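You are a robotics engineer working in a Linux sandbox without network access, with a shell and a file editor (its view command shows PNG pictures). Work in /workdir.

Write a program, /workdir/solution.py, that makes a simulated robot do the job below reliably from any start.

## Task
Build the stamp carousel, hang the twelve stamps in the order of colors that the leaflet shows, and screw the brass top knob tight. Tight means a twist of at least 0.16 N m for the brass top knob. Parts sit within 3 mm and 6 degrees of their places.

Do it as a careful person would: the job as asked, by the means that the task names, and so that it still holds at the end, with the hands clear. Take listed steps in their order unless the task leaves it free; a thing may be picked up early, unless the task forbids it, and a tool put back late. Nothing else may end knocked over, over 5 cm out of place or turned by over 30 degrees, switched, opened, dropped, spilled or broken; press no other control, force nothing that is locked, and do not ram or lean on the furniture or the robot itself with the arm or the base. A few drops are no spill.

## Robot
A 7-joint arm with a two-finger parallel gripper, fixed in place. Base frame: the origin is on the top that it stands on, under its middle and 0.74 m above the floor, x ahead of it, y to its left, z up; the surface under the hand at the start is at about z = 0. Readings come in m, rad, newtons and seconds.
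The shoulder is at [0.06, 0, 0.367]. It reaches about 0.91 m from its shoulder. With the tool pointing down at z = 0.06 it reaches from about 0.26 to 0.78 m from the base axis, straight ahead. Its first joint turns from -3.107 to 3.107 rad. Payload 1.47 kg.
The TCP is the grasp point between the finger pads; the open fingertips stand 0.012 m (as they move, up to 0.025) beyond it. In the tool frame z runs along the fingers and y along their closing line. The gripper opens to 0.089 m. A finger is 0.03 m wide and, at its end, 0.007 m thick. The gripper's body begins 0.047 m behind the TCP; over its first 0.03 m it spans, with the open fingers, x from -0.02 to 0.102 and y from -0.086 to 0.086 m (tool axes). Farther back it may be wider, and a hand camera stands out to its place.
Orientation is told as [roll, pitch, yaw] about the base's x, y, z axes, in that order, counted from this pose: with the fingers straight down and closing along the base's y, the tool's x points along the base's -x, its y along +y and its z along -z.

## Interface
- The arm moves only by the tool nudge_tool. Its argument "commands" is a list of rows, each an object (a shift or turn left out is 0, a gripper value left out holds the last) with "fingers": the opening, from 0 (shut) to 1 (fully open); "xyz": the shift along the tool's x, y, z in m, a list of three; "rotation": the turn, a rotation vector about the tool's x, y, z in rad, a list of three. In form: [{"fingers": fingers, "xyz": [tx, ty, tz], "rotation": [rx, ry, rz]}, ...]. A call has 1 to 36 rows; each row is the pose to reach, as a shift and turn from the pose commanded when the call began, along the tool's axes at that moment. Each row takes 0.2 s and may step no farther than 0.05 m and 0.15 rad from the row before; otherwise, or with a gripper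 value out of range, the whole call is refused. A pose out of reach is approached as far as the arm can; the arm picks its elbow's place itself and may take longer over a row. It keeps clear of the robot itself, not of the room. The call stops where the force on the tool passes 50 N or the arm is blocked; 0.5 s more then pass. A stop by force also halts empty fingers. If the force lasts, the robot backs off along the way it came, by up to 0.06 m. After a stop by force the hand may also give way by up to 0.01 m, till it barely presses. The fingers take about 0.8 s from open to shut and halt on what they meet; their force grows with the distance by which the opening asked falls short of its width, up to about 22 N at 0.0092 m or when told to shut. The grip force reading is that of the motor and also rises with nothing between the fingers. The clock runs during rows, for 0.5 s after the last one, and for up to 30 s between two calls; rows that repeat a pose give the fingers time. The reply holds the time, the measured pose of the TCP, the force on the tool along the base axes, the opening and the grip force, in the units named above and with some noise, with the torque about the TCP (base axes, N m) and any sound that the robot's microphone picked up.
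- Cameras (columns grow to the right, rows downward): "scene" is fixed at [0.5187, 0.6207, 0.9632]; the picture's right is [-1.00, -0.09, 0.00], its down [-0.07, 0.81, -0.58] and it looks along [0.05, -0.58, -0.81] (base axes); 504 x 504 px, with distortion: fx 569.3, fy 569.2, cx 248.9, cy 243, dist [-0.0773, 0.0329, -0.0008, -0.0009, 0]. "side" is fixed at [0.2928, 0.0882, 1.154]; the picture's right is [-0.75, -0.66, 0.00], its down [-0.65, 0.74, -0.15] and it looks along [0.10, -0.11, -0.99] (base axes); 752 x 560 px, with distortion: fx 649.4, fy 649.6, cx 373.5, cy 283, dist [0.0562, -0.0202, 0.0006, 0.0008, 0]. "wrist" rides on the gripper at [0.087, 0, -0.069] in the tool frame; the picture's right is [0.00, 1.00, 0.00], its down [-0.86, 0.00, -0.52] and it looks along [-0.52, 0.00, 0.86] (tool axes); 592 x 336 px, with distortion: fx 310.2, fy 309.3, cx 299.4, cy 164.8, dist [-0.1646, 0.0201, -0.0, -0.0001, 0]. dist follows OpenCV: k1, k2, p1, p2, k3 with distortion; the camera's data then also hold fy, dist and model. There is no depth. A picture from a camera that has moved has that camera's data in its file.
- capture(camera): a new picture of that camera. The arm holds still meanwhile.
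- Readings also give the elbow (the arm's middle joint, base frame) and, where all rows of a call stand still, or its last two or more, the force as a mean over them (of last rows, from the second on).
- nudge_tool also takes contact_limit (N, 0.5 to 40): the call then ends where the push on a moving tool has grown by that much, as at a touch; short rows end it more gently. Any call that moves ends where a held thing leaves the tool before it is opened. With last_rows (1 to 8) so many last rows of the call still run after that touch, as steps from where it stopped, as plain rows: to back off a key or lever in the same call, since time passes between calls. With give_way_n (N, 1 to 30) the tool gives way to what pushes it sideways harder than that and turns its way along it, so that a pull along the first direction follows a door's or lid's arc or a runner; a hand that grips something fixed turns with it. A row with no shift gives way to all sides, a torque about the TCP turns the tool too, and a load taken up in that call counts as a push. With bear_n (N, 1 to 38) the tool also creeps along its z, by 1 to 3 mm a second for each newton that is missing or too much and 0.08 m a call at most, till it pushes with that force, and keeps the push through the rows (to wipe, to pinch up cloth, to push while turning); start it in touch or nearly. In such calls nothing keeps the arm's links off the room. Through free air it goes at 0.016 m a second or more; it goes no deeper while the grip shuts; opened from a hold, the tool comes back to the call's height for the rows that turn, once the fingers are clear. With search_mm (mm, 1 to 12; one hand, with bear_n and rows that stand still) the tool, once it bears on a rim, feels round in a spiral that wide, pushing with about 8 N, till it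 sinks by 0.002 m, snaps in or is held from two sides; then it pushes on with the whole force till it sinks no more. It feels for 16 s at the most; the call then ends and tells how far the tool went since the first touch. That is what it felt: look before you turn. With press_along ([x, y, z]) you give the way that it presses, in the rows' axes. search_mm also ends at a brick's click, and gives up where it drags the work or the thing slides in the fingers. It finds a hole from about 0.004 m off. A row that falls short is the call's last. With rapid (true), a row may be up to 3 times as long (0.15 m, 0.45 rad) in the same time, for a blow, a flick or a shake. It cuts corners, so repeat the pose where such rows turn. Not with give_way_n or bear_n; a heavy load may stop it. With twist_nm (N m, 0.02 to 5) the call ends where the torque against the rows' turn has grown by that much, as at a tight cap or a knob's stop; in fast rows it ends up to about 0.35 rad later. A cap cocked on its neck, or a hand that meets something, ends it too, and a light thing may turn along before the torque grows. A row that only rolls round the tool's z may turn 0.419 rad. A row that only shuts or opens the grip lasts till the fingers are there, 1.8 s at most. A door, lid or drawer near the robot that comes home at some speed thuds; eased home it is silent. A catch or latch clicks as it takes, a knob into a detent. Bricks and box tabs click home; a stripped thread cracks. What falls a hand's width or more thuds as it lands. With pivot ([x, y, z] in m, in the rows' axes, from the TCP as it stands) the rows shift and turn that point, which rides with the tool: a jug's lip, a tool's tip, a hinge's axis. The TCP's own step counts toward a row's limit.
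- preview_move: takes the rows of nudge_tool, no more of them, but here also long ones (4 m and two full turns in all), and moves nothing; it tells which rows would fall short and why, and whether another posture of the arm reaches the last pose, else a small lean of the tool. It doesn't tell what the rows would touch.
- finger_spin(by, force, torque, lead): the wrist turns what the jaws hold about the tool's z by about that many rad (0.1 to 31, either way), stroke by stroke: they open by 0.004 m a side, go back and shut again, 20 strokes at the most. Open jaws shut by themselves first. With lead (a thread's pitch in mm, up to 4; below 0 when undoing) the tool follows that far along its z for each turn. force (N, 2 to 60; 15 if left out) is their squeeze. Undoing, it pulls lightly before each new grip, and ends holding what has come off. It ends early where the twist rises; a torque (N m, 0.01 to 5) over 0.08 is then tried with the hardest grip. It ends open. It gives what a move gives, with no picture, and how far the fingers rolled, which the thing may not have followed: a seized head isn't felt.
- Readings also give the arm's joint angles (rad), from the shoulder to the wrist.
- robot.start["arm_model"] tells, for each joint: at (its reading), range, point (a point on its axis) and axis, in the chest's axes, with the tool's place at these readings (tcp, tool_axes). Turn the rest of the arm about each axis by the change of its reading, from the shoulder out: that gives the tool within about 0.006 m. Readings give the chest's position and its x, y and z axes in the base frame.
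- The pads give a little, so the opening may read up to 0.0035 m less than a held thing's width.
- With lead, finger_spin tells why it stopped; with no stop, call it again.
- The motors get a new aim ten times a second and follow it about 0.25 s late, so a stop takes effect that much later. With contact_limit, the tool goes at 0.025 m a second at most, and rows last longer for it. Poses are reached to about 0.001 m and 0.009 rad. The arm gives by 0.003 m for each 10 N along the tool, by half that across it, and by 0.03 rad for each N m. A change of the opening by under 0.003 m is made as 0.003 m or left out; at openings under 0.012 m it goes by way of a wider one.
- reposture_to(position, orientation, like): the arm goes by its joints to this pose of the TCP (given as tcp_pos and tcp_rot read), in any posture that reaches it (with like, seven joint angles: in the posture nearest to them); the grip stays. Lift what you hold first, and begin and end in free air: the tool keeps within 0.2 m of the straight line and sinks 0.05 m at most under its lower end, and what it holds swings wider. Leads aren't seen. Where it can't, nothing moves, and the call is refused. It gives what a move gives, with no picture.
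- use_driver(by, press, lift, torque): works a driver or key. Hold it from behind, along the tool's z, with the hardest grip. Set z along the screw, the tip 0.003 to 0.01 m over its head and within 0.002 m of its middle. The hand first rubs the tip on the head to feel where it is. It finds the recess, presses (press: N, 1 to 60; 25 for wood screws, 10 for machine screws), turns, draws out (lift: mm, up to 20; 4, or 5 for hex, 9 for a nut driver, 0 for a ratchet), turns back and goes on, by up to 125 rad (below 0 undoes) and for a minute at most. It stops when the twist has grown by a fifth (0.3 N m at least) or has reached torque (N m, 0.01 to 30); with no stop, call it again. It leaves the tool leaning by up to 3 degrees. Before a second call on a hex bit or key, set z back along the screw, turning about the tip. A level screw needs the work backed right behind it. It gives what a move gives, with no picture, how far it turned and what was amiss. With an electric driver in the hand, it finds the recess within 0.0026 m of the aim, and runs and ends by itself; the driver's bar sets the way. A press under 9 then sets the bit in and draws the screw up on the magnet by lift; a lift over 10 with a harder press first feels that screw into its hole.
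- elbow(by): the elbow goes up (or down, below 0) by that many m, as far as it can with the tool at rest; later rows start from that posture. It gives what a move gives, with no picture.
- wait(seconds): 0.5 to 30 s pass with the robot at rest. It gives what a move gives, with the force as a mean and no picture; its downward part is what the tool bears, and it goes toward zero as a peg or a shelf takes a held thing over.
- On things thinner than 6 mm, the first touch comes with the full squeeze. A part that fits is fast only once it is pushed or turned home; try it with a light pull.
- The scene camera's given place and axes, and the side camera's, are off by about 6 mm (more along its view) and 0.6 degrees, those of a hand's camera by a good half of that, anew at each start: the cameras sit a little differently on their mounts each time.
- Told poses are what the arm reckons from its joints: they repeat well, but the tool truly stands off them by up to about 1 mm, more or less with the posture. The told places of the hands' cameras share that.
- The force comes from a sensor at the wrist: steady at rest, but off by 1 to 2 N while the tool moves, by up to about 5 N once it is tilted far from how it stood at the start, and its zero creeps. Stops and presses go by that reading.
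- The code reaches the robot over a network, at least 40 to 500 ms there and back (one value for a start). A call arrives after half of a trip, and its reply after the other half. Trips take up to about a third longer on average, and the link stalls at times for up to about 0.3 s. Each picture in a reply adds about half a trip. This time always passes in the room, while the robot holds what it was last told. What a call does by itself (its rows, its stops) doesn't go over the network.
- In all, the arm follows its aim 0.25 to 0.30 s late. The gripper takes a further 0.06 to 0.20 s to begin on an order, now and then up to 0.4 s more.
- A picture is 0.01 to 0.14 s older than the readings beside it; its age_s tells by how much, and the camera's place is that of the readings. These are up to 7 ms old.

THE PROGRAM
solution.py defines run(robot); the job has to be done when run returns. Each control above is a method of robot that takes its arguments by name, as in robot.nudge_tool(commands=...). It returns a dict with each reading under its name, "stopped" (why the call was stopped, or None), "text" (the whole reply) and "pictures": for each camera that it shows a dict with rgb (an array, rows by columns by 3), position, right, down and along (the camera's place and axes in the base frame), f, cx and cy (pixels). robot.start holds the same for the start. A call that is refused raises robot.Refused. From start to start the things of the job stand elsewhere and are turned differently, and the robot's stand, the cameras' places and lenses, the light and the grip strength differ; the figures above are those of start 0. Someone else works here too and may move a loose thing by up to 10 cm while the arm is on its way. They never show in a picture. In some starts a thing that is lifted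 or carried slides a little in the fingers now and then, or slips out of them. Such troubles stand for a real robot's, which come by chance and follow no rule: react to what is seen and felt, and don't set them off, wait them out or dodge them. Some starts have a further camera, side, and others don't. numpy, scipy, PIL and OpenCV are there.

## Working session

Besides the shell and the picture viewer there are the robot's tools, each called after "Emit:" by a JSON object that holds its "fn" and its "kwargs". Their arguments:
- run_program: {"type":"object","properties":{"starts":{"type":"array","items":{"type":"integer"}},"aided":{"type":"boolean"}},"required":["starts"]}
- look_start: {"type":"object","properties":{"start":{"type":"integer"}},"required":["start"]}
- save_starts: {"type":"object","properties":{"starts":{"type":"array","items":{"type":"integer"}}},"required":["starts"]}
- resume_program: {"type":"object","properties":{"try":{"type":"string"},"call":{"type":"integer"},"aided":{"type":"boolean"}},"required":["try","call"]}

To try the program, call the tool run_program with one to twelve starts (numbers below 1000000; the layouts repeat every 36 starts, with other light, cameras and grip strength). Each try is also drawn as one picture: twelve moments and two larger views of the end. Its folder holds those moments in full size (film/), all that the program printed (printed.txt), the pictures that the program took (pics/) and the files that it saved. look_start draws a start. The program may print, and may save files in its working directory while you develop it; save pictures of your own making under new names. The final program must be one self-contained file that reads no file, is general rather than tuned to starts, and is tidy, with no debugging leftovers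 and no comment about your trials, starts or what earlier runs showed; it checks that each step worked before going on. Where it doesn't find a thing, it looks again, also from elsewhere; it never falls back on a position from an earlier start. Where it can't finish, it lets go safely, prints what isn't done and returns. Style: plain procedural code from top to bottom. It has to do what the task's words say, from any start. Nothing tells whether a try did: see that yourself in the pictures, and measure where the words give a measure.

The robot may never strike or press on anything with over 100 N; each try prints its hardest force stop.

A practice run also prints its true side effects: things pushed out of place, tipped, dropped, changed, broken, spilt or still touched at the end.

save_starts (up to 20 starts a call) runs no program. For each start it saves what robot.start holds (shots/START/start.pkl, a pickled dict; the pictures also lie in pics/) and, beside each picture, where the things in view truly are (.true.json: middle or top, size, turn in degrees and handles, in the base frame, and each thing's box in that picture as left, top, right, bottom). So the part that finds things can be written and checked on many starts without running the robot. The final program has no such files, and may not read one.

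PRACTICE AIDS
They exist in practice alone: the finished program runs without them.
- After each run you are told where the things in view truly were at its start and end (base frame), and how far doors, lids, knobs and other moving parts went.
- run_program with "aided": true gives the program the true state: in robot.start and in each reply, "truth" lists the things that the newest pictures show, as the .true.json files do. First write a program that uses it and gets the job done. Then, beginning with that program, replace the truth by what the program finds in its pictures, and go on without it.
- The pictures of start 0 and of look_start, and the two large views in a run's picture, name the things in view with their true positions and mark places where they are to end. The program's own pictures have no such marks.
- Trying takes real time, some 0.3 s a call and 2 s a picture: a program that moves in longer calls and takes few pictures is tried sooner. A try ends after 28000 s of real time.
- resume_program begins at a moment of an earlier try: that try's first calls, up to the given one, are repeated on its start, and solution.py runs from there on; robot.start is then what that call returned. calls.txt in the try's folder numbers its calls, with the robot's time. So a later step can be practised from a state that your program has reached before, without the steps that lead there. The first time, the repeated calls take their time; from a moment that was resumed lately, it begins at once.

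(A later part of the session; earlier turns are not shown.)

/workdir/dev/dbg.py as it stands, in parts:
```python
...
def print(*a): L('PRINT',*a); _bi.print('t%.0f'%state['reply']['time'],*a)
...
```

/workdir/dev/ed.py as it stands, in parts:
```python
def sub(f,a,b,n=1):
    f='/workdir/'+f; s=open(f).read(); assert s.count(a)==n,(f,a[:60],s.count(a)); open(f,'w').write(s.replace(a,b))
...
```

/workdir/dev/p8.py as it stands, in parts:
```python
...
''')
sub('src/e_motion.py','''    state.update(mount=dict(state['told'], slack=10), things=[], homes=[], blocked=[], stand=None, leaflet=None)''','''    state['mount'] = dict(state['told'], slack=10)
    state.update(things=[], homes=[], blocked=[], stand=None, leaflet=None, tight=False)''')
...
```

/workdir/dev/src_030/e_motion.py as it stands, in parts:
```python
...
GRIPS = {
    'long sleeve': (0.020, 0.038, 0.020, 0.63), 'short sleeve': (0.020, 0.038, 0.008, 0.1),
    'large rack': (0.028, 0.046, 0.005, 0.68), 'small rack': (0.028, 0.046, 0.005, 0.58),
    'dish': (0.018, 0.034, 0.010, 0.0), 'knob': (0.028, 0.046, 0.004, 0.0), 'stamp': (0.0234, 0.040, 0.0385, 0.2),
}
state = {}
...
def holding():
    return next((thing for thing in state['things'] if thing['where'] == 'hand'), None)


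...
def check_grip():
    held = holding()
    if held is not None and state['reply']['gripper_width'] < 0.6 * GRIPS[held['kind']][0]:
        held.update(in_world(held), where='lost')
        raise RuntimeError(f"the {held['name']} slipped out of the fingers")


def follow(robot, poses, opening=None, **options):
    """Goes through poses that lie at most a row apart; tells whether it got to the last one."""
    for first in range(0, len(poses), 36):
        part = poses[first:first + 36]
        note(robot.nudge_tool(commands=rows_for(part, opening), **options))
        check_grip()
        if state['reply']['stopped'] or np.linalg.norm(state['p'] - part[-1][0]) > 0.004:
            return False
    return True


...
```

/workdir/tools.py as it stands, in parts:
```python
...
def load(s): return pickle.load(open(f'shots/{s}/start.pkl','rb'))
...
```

View /workdir/runs/034_start138/film.png

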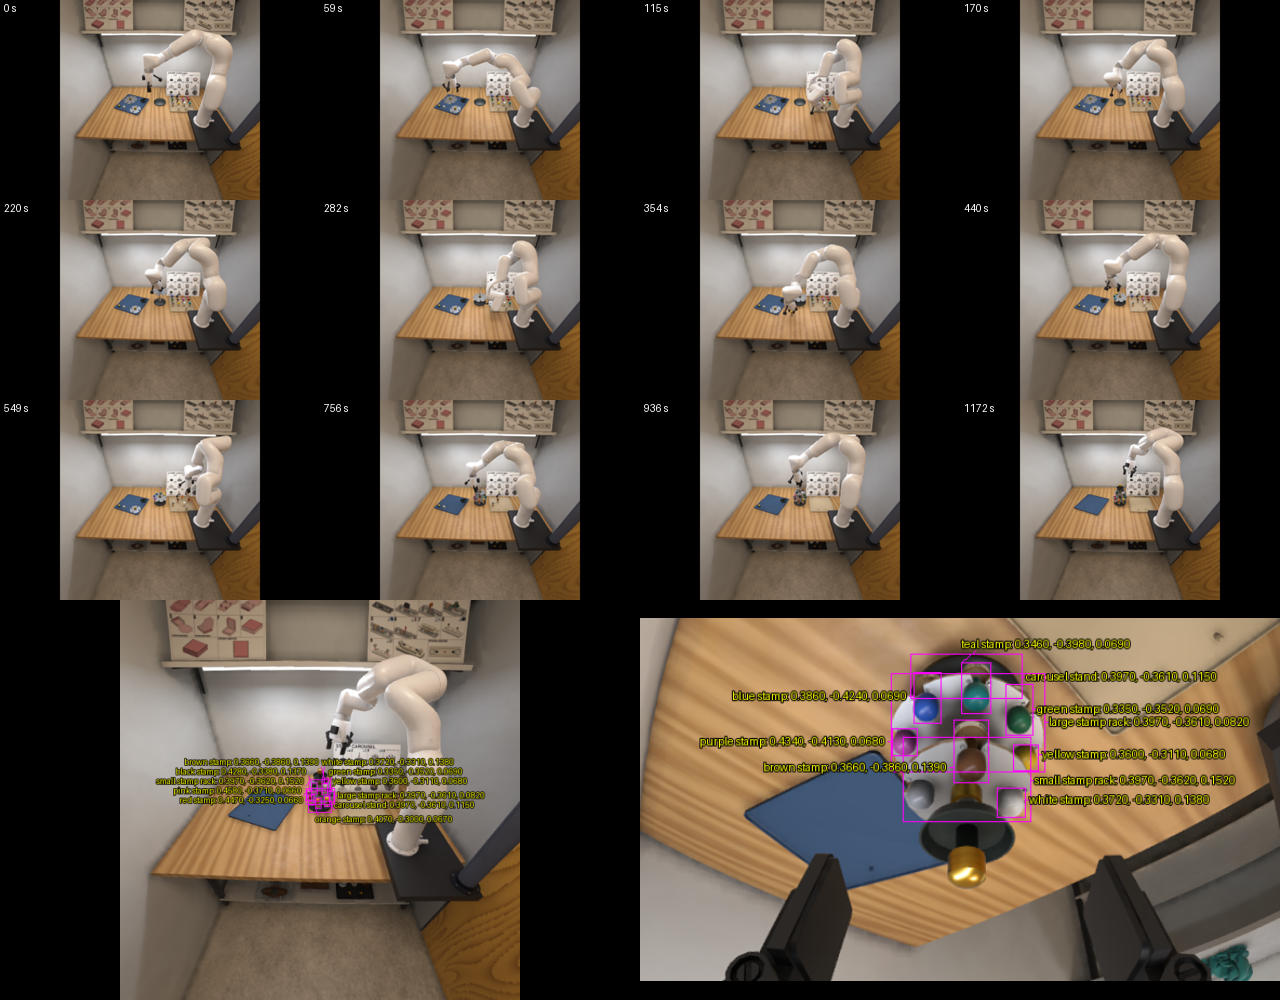

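```bash
cd /workdir && cat > dev/ends.py <<'EOF'
import sys,glob,cv2,numpy as np
ims=[]
for d in sorted(glob.glob('runs/%s_*'%sys.argv[1])):
    im=cv2.imread(sorted(glob.glob(d+'/pics/*wrist*.png'))[-1])
    im=cv2.resize(im[0:280,170:430],None,fx=1.3,fy=1.3,interpolation=cv2.INTER_CUBIC); cv2.putText(im,d.split('start')[1],(5,20),0,.7,(0,255,0),2); ims.append(im)
while len(ims)%4: ims.append(ims[0]*0)
cv2.imwrite('view/a.png',np.vstack([np.hstack(ims[i:i+4]) for i in range(0,len(ims),4)]))
EOF
ls runs/034_start138/pics | tail -4; python dev/ends.py 034
cat > dev/measure.py <<'EOF'
import sys,numpy as np
# each line: start, stand x y, then x y (mm) of red..pink, black, white, brown[, grey]
for l in sys.stdin:
    v=np.array(l.split(),float); c=v[1:3]; P=v[3:].reshape(-1,2)-c; n=len(P)
    ang=np.r_[np.arange(8)*np.pi/4,np.arange(4)*np.pi/2][:n]; r=np.r_[[62.1]*8,[40.1]*4][:n]
    z=P[:,0]+1j*P[:,1]; rel=z*np.exp(-1j*ang); a=np.angle(rel[:8].sum()); b=np.angle(rel[8:].sum())
    print(int(v[0]),'worst stamp off its place %.1f mm'%np.abs(rel-r*np.exp(1j*a)).max(),'small rack against large %.1f deg'%np.degrees(np.angle(np.exp(1j*(b-a)))))
EOF
python dev/measure.py <<'EOF'
132 404 36 450 77 406 98 362 81 342 37 358 -7 401 -27 446 -11 465 33 432 65 375 64 375 8 433 8
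133 471 28 514 71 472 90 427 73 408 28 426 -16 470 -34 515 -16 532 28 499 57 443 57 443 1
134 440 53 503 49 486 94 443 114 399 99 378 56 394 11 435 -8 481 7 480 51 442 93 401 54
135 538 107 577 156 532 169 490 145 478 99 501 58 547 45 588 69 600 114 564 139 507 131 515 75 571 82
136 503 30 548 74 504 92 459 75 440 31 458 -13 502 -31 546 -13 566 30 530 59 474 58 475 3
137 454 85 515 88 496 131 452 148 410 127 393 83 413 39 458 24 500 44 494 86 453 125 414 83
138 397 -361 447 -325 407 -300 360 -311 335 -352 346 -398 386 -424 434 -413 458 -371 428 -338 372 -331 366 -386
139 554 43 604 81 561 105 515 91 493 49 506 3 548 -19 594 -7 616 36 587 68 531 74 524 17
140 453 -42 506 -11 468 17 421 12 392 -26 400 -73 437 -102 485 -95 512 -58 487 -20 431 -9 418 -63
141 532 26 579 66 537 87 493 72 471 31 486 -14 529 -35 573 -22 595 21 564 51 508 56 502 0
142 574 70 615 116 570 131 528 110 513 64 534 22 580 7 622 28 637 74 601 101 544 94 549 38
143 430 -1 481 32 443 59 397 50 370 11 378 -35 417 -61 463 -52 490 -13 463 22 408 33 397 -23
EOF
```

```text
502_wrist.json
502_wrist.png
504_wrist.json
504_wrist.png
132 worst stamp off its place 2.4 mm small rack against large 2.8 deg
133 worst stamp off its place 1.4 mm small rack against large 0.1 deg
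134 worst stamp off its place 1.7 mm small rack against large 0.9 deg
135 worst stamp off its place 1.7 mm small rack against large 0.5 deg
136 worst stamp off its place 1.9 mm small rack against large 1.4 deg
137 worst stamp off its place 1.9 mm small rack against large -0.7 deg
138 worst stamp off its place 2.9 mm small rack against large 2.6 deg
139 worst stamp off its place 2.2 mm small rack against large -0.6 deg
140 worst stamp off its place 2.3 mm small rack against large 2.1 deg
141 worst stamp off its place 2.2 mm small rack against large -1.5 deg
142 worst stamp off its place 2.2 mm small rack against large 1.4 deg
143 worst stamp off its place 1.4 mm small rack against large 0.7 deg
```

View /workdir/view/a.png

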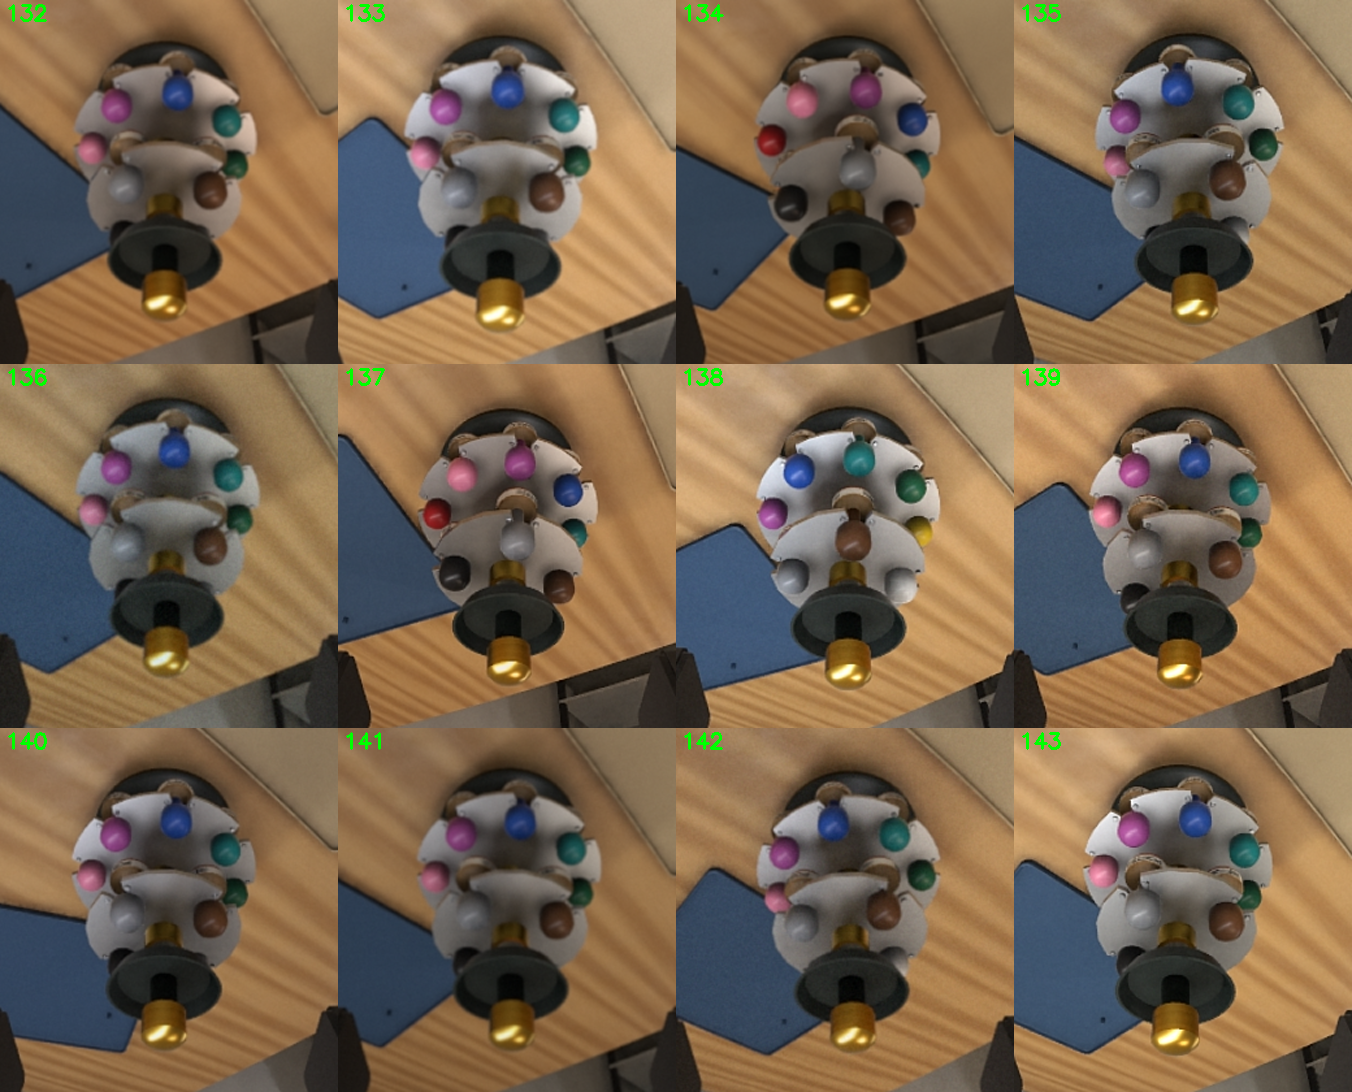

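```bash
cd /workdir && for f in runs/0{16,17,18,19,21,23,25,30,31,32,33}_*/log.txt; do grep -H "left the tool" $f | grep -v PRINT | sed -E 's/^runs\/([^/]*)\/log.txt: */\1 /; s/ \[[-0-9., ]*\] \[[-0-9., ]*\] F \[[^]]*\]//; s/ q \[[^]]*\]//' | cut -c1-120; done | awk '{print}' | sort -k6,6n | awk '{w=$6; print}' | tail -45; echo; grep -l "stopped on its way: .*left the tool" runs/*/printed.txt
```

```text
016_start50 [74] nudge6 t201 w 0.0 stopped in row 6: the held thing left the tool; the commanded pose is now the measure
017_start1 [294] nudge6 t647 w 0.0 stopped in row 5: the held thing left the tool; the commanded pose is now the measure
017_start30 [263] nudge6 t607 w 0.0 stopped in row 6: the held thing left the tool; the commanded pose is now the measur
017_start33 [343] nudge7 t830 w 0.0 heard: thud stopped in row 7: the held thing left the tool; the commanded pose is no
017_start33 [715] nudge6 t1611 w 0.0 stopped in row 6: the held thing left the tool; the commanded pose is now the measu
017_start50 [176] nudge5 t414 w 0.0 stopped in row 5: the held thing left the tool; the commanded pose is now the measur
018_start53 [199] nudge16 t440 w 0.0 stopped in row 16: the held thing left the tool; the commanded pose is now the meas
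019_start101 [219] nudge7 t501 w 0.0 heard: thud stopped in row 7: the held thing left the tool; the commanded pose is n
019_start108 [265] nudge6 t577 w 0.0 stopped in row 6: the held thing left the tool; the commanded pose is now the measu
019_start110 [249] nudge6 t542 w 0.0 stopped in row 6: the held thing left the tool; the commanded pose is now the measu
019_start110 [51] nudge6 t153 w 0.0 stopped in row 6: the held thing left the tool; the commanded pose is now the measur
025_start23 [376] nudge15 t889 w 0.0 stopped in row 8: the held thing left the tool; the commanded pose is now the measu
030_start120 [154] nudge6 t402 w 0.0 stopped in row 5: the held thing left the tool; the commanded pose is now the measu
030_start120 [238] nudge7 t592 w 0.0 stopped in row 4: the held thing left the tool; the commanded pose is now the measu
030_start124 [37] nudge8 t121 w 0.0 heard: thud, thud stopped in row 6: the held thing left the tool; the commanded pose
031_start2 [130] nudge6 t387 w 0.0 stopped in row 6: the held thing left the tool; the commanded pose is now the measure
031_start23 [198] nudge6 t553 w 0.0 stopped in row 5: the held thing left the tool; the commanded pose is now the measur
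031_start23 [503] nudge6 t1323 w 0.0 stopped in row 6: the held thing left the tool; the commanded pose is now the measu
032_start2 [52] nudge13 t175 w 0.0 stopped in row 6: the held thing left the tool; the commanded pose is now the measure
032_start23 [91] nudge6 t271 w 0.0 stopped in row 6: the held thing left the tool; the commanded pose is now the measure
032_start30 [147] nudge21 t384 w 0.0 stopped in row 4: the held thing left the tool; the commanded pose is now the measu

runs/034_start138/printed.txt
```

```bash
cd /workdir && ls runs/034_start138/pics/*wrist.png | wc -l; grep -c capture runs/034_start138/calls.txt; python - <<'EOF'
import glob,json,cv2,numpy as np
d='runs/034_start138'
caps=[l.split() for l in open(d+'/calls.txt') if 'capture' in l]
pics=sorted(glob.glob(d+'/pics/*wrist.png'))
off=len(pics)-len(caps); print(off)
ims=[]
for c,p in zip(caps,pics[off:]):
    if 425<float(c[1])<560:
        j=json.load(open(p[:-3]+'json')); print(c[0],c[1],p[-13:],np.round(j['position'],3))
        im=cv2.resize(cv2.imread(p),None,fx=.62,fy=.62,interpolation=cv2.INTER_AREA); cv2.putText(im,c[0]+' t'+c[1],(5,15),0,.5,(0,255,0)); ims.append(im)
ims=ims[:24]
while len(ims)%4: ims.append(ims[0]*0)
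cv2.imwrite('view/a.png',np.vstack([np.hstack(ims[i:i+4]) for i in range(0,len(ims),4)]))
EOF
```

```text
110
109
1
173 439.9 203_wrist.png [ 0.508 -0.18   0.287]
175 443.8 205_wrist.png [ 0.369 -0.432  0.193]
180 455.1 210_wrist.png [ 0.427 -0.15   0.286]
188 470.6 219_wrist.png [ 0.508 -0.18   0.286]
190 476.6 221_wrist.png [ 0.211 -0.441  0.195]
195 484.6 226_wrist.png [ 0.251 -0.468  0.298]
197 488.0 228_wrist.png [ 0.257 -0.257  0.299]
199 493.7 231_wrist.png [ 0.23  -0.256  0.242]
204 500.3 236_wrist.png [ 0.234 -0.404  0.242]
206 508.2 238_wrist.png [ 0.189 -0.44   0.194]
211 520.8 244_wrist.png [ 0.43  -0.15   0.285]
219 536.3 252_wrist.png [ 0.508 -0.181  0.286]
221 541.4 254_wrist.png [ 0.183 -0.427  0.193]
226 552.6 260_wrist.png [ 0.429 -0.15   0.285]
```

View /workdir/view/a.png

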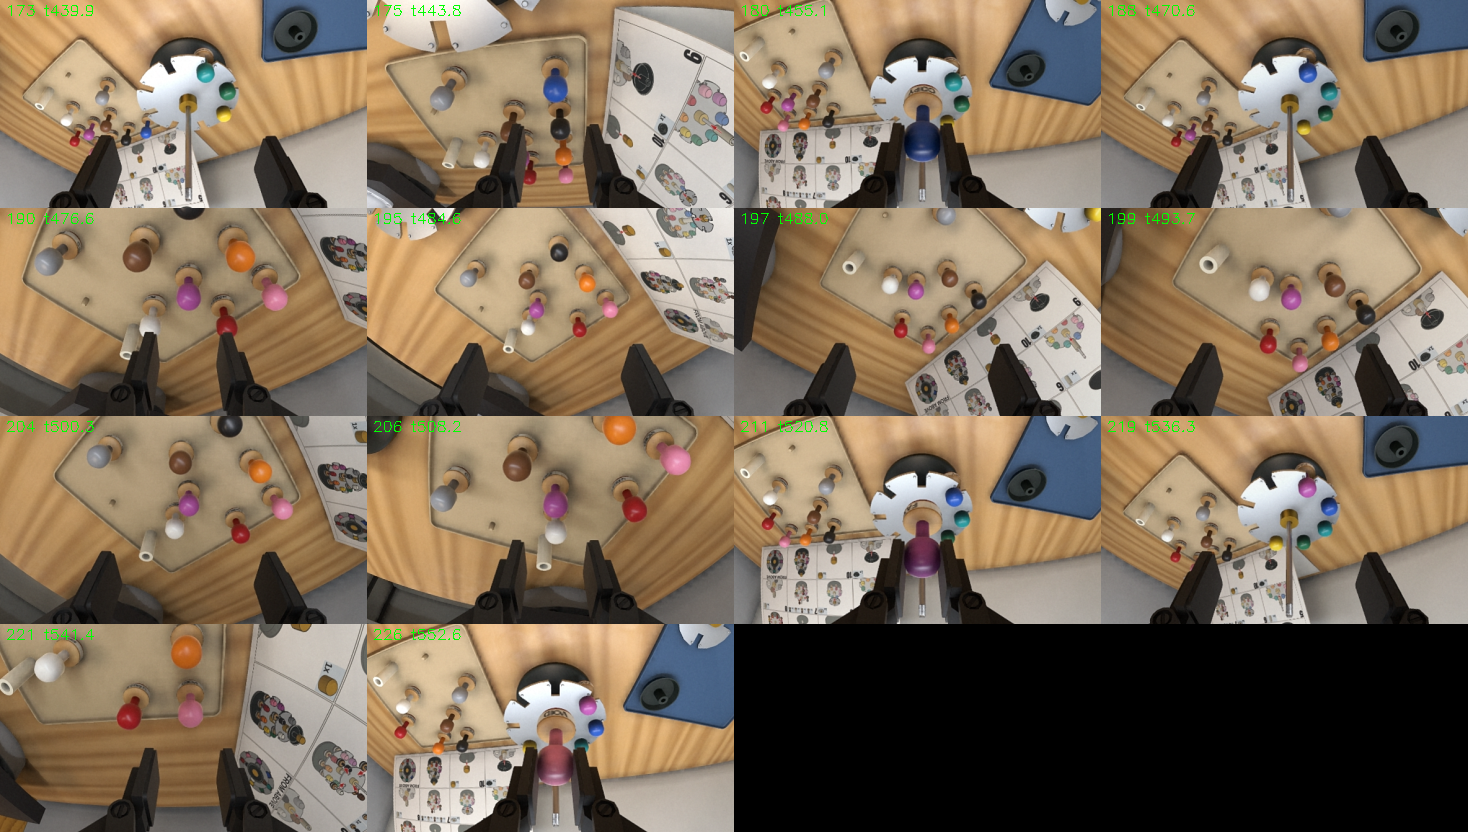

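```bash
cd /workdir && python - <<'EOF'
import glob,json,cv2,numpy as np
d='runs/034_start138'
caps=[l.split() for l in open(d+'/calls.txt') if 'capture' in l]
pics=sorted(glob.glob(d+'/pics/*wrist.png'))
ims=[]
for c,p in zip(caps,pics[1:]):
    if 225<float(c[1])<385:
        j=json.load(open(p[:-3]+'json')); print(c[0],c[1],p[-13:],np.round(j['position'],3))
        im=cv2.resize(cv2.imread(p),None,fx=.62,fy=.62,interpolation=cv2.INTER_AREA); cv2.putText(im,c[0]+' t'+c[1],(5,15),0,.5,(0,255,0)); ims.append(im)
ims=ims[:24]
while len(ims)%4: ims.append(ims[0]*0)
cv2.imwrite('view/a.png',np.vstack([np.hstack(ims[i:i+4]) for i in range(0,len(ims),4)]))
EOF
awk '$2>255 && $2<375' runs/034_start138/calls.txt | tr '\n' ';' | sed 's/nudge_tool/n/g; s/ s / /g'
```

```text
80 232.3 099_wrist.png [ 0.433 -0.254  0.372]
82 235.7 101_wrist.png [ 0.505 -0.377  0.372]
84 239.9 103_wrist.png [ 0.43  -0.152  0.287]
86 244.4 105_wrist.png [ 0.273 -0.214  0.194]
93 256.4 113_wrist.png [ 0.293 -0.169  0.299]
95 259.9 116_wrist.png [ 0.333 -0.376  0.297]
97 265.8 118_wrist.png [ 0.341 -0.387  0.227]
99 269.8 120_wrist.png [ 0.309 -0.22   0.229]
101 282.2 123_wrist.png [ 0.258 -0.241  0.187]
113 306.3 136_wrist.png [ 0.57  -0.1    0.298]
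115 309.6 138_wrist.png [0.397 0.02  0.299]
117 314.7 141_wrist.png [ 0.32  -0.104  0.227]
119 318.1 143_wrist.png [ 0.406 -0.226  0.226]
121 326.8 145_wrist.png [ 0.385 -0.189  0.184]
130 349.5 155_wrist.png [ 0.526 -0.053  0.19 ]
135 359.0 161_wrist.png [ 0.4   -0.149  0.287]
143 375.3 170_wrist.png [ 0.508 -0.18   0.286]
145 380.9 172_wrist.png [ 0.341 -0.283  0.194]
92 256.3 n;93 256.4 capture;94 259.7 n;95 259.9 capture;96 265.6 n;97 265.8 capture;98 269.6 n;99 269.8 capture;100 282.0 n;101 282.2 capture;102 286.5 n;103 288.3 n;104 290.2 n;105 292.9 n;106 297.2 n;107 298.6 n;108 300.3 n;109 301.5 n;110 302.9 elbow;111 304.1 reposture_to;112 306.2 n;113 306.3 capture;114 309.5 n;115 309.6 capture;116 314.6 n;117 314.7 capture;118 317.9 n;119 318.1 capture;120 326.6 n;121 326.8 capture;122 331.0 n;123 332.3 n;124 334.1 n;125 341.6 n;126 344.1 n;127 345.2 n;128 347.2 n;129 349.4 n;130 349.5 capture;131 353.6 n;132 354.8 n;133 356.7 n;134 358.8 n;135 359.0 capture;136 361.2 n;137 364.1 n;138 368.1 n;139 370.2 n;140 371.4 n;141 373.3 n;
```

View /workdir/view/a.png

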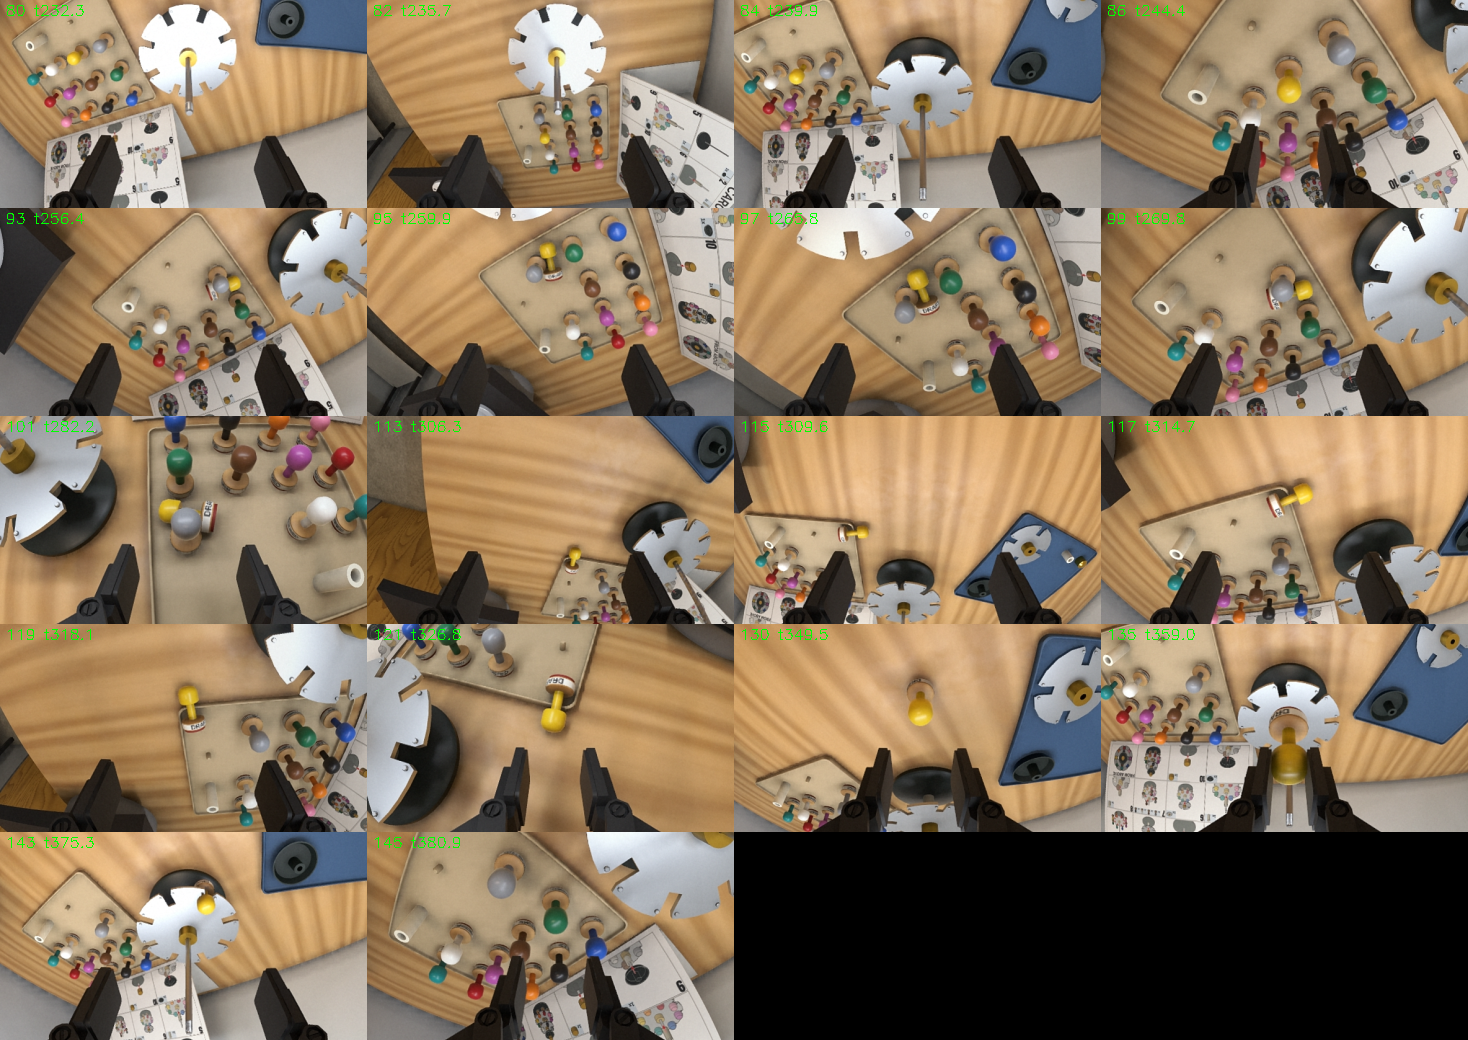

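```bash
cd /workdir/dev && python - <<'EOF'
from ed import *
sub('src/e_motion.py','''    held = holding()
    if held is not None and state['reply']['gripper_width'] < 0.6 * GRIPS[held['kind']][0]:
''','''    held, reported = holding(), 'left the tool' in str(state['reply']['stopped'])
    if held is not None and (reported or state['reply']['gripper_width'] < 0.6 * GRIPS[held['kind']][0]):
''')
EOF
cd /workdir && ./mk.sh final && diff solution.py dev/final_034.py; python dev/names.py; awk 'length>120' solution.py
```

```text
1947 solution.py
738,739c738,739
<     held, reported = holding(), 'left the tool' in str(state['reply']['stopped'])
<     if held is not None and (reported or state['reply']['gripper_width'] < 0.6 * GRIPS[held['kind']][0]):
---
>     held = holding()
>     if held is not None and state['reply']['gripper_width'] < 0.6 * GRIPS[held['kind']][0]:
undefined set()
unused {'run'}
```

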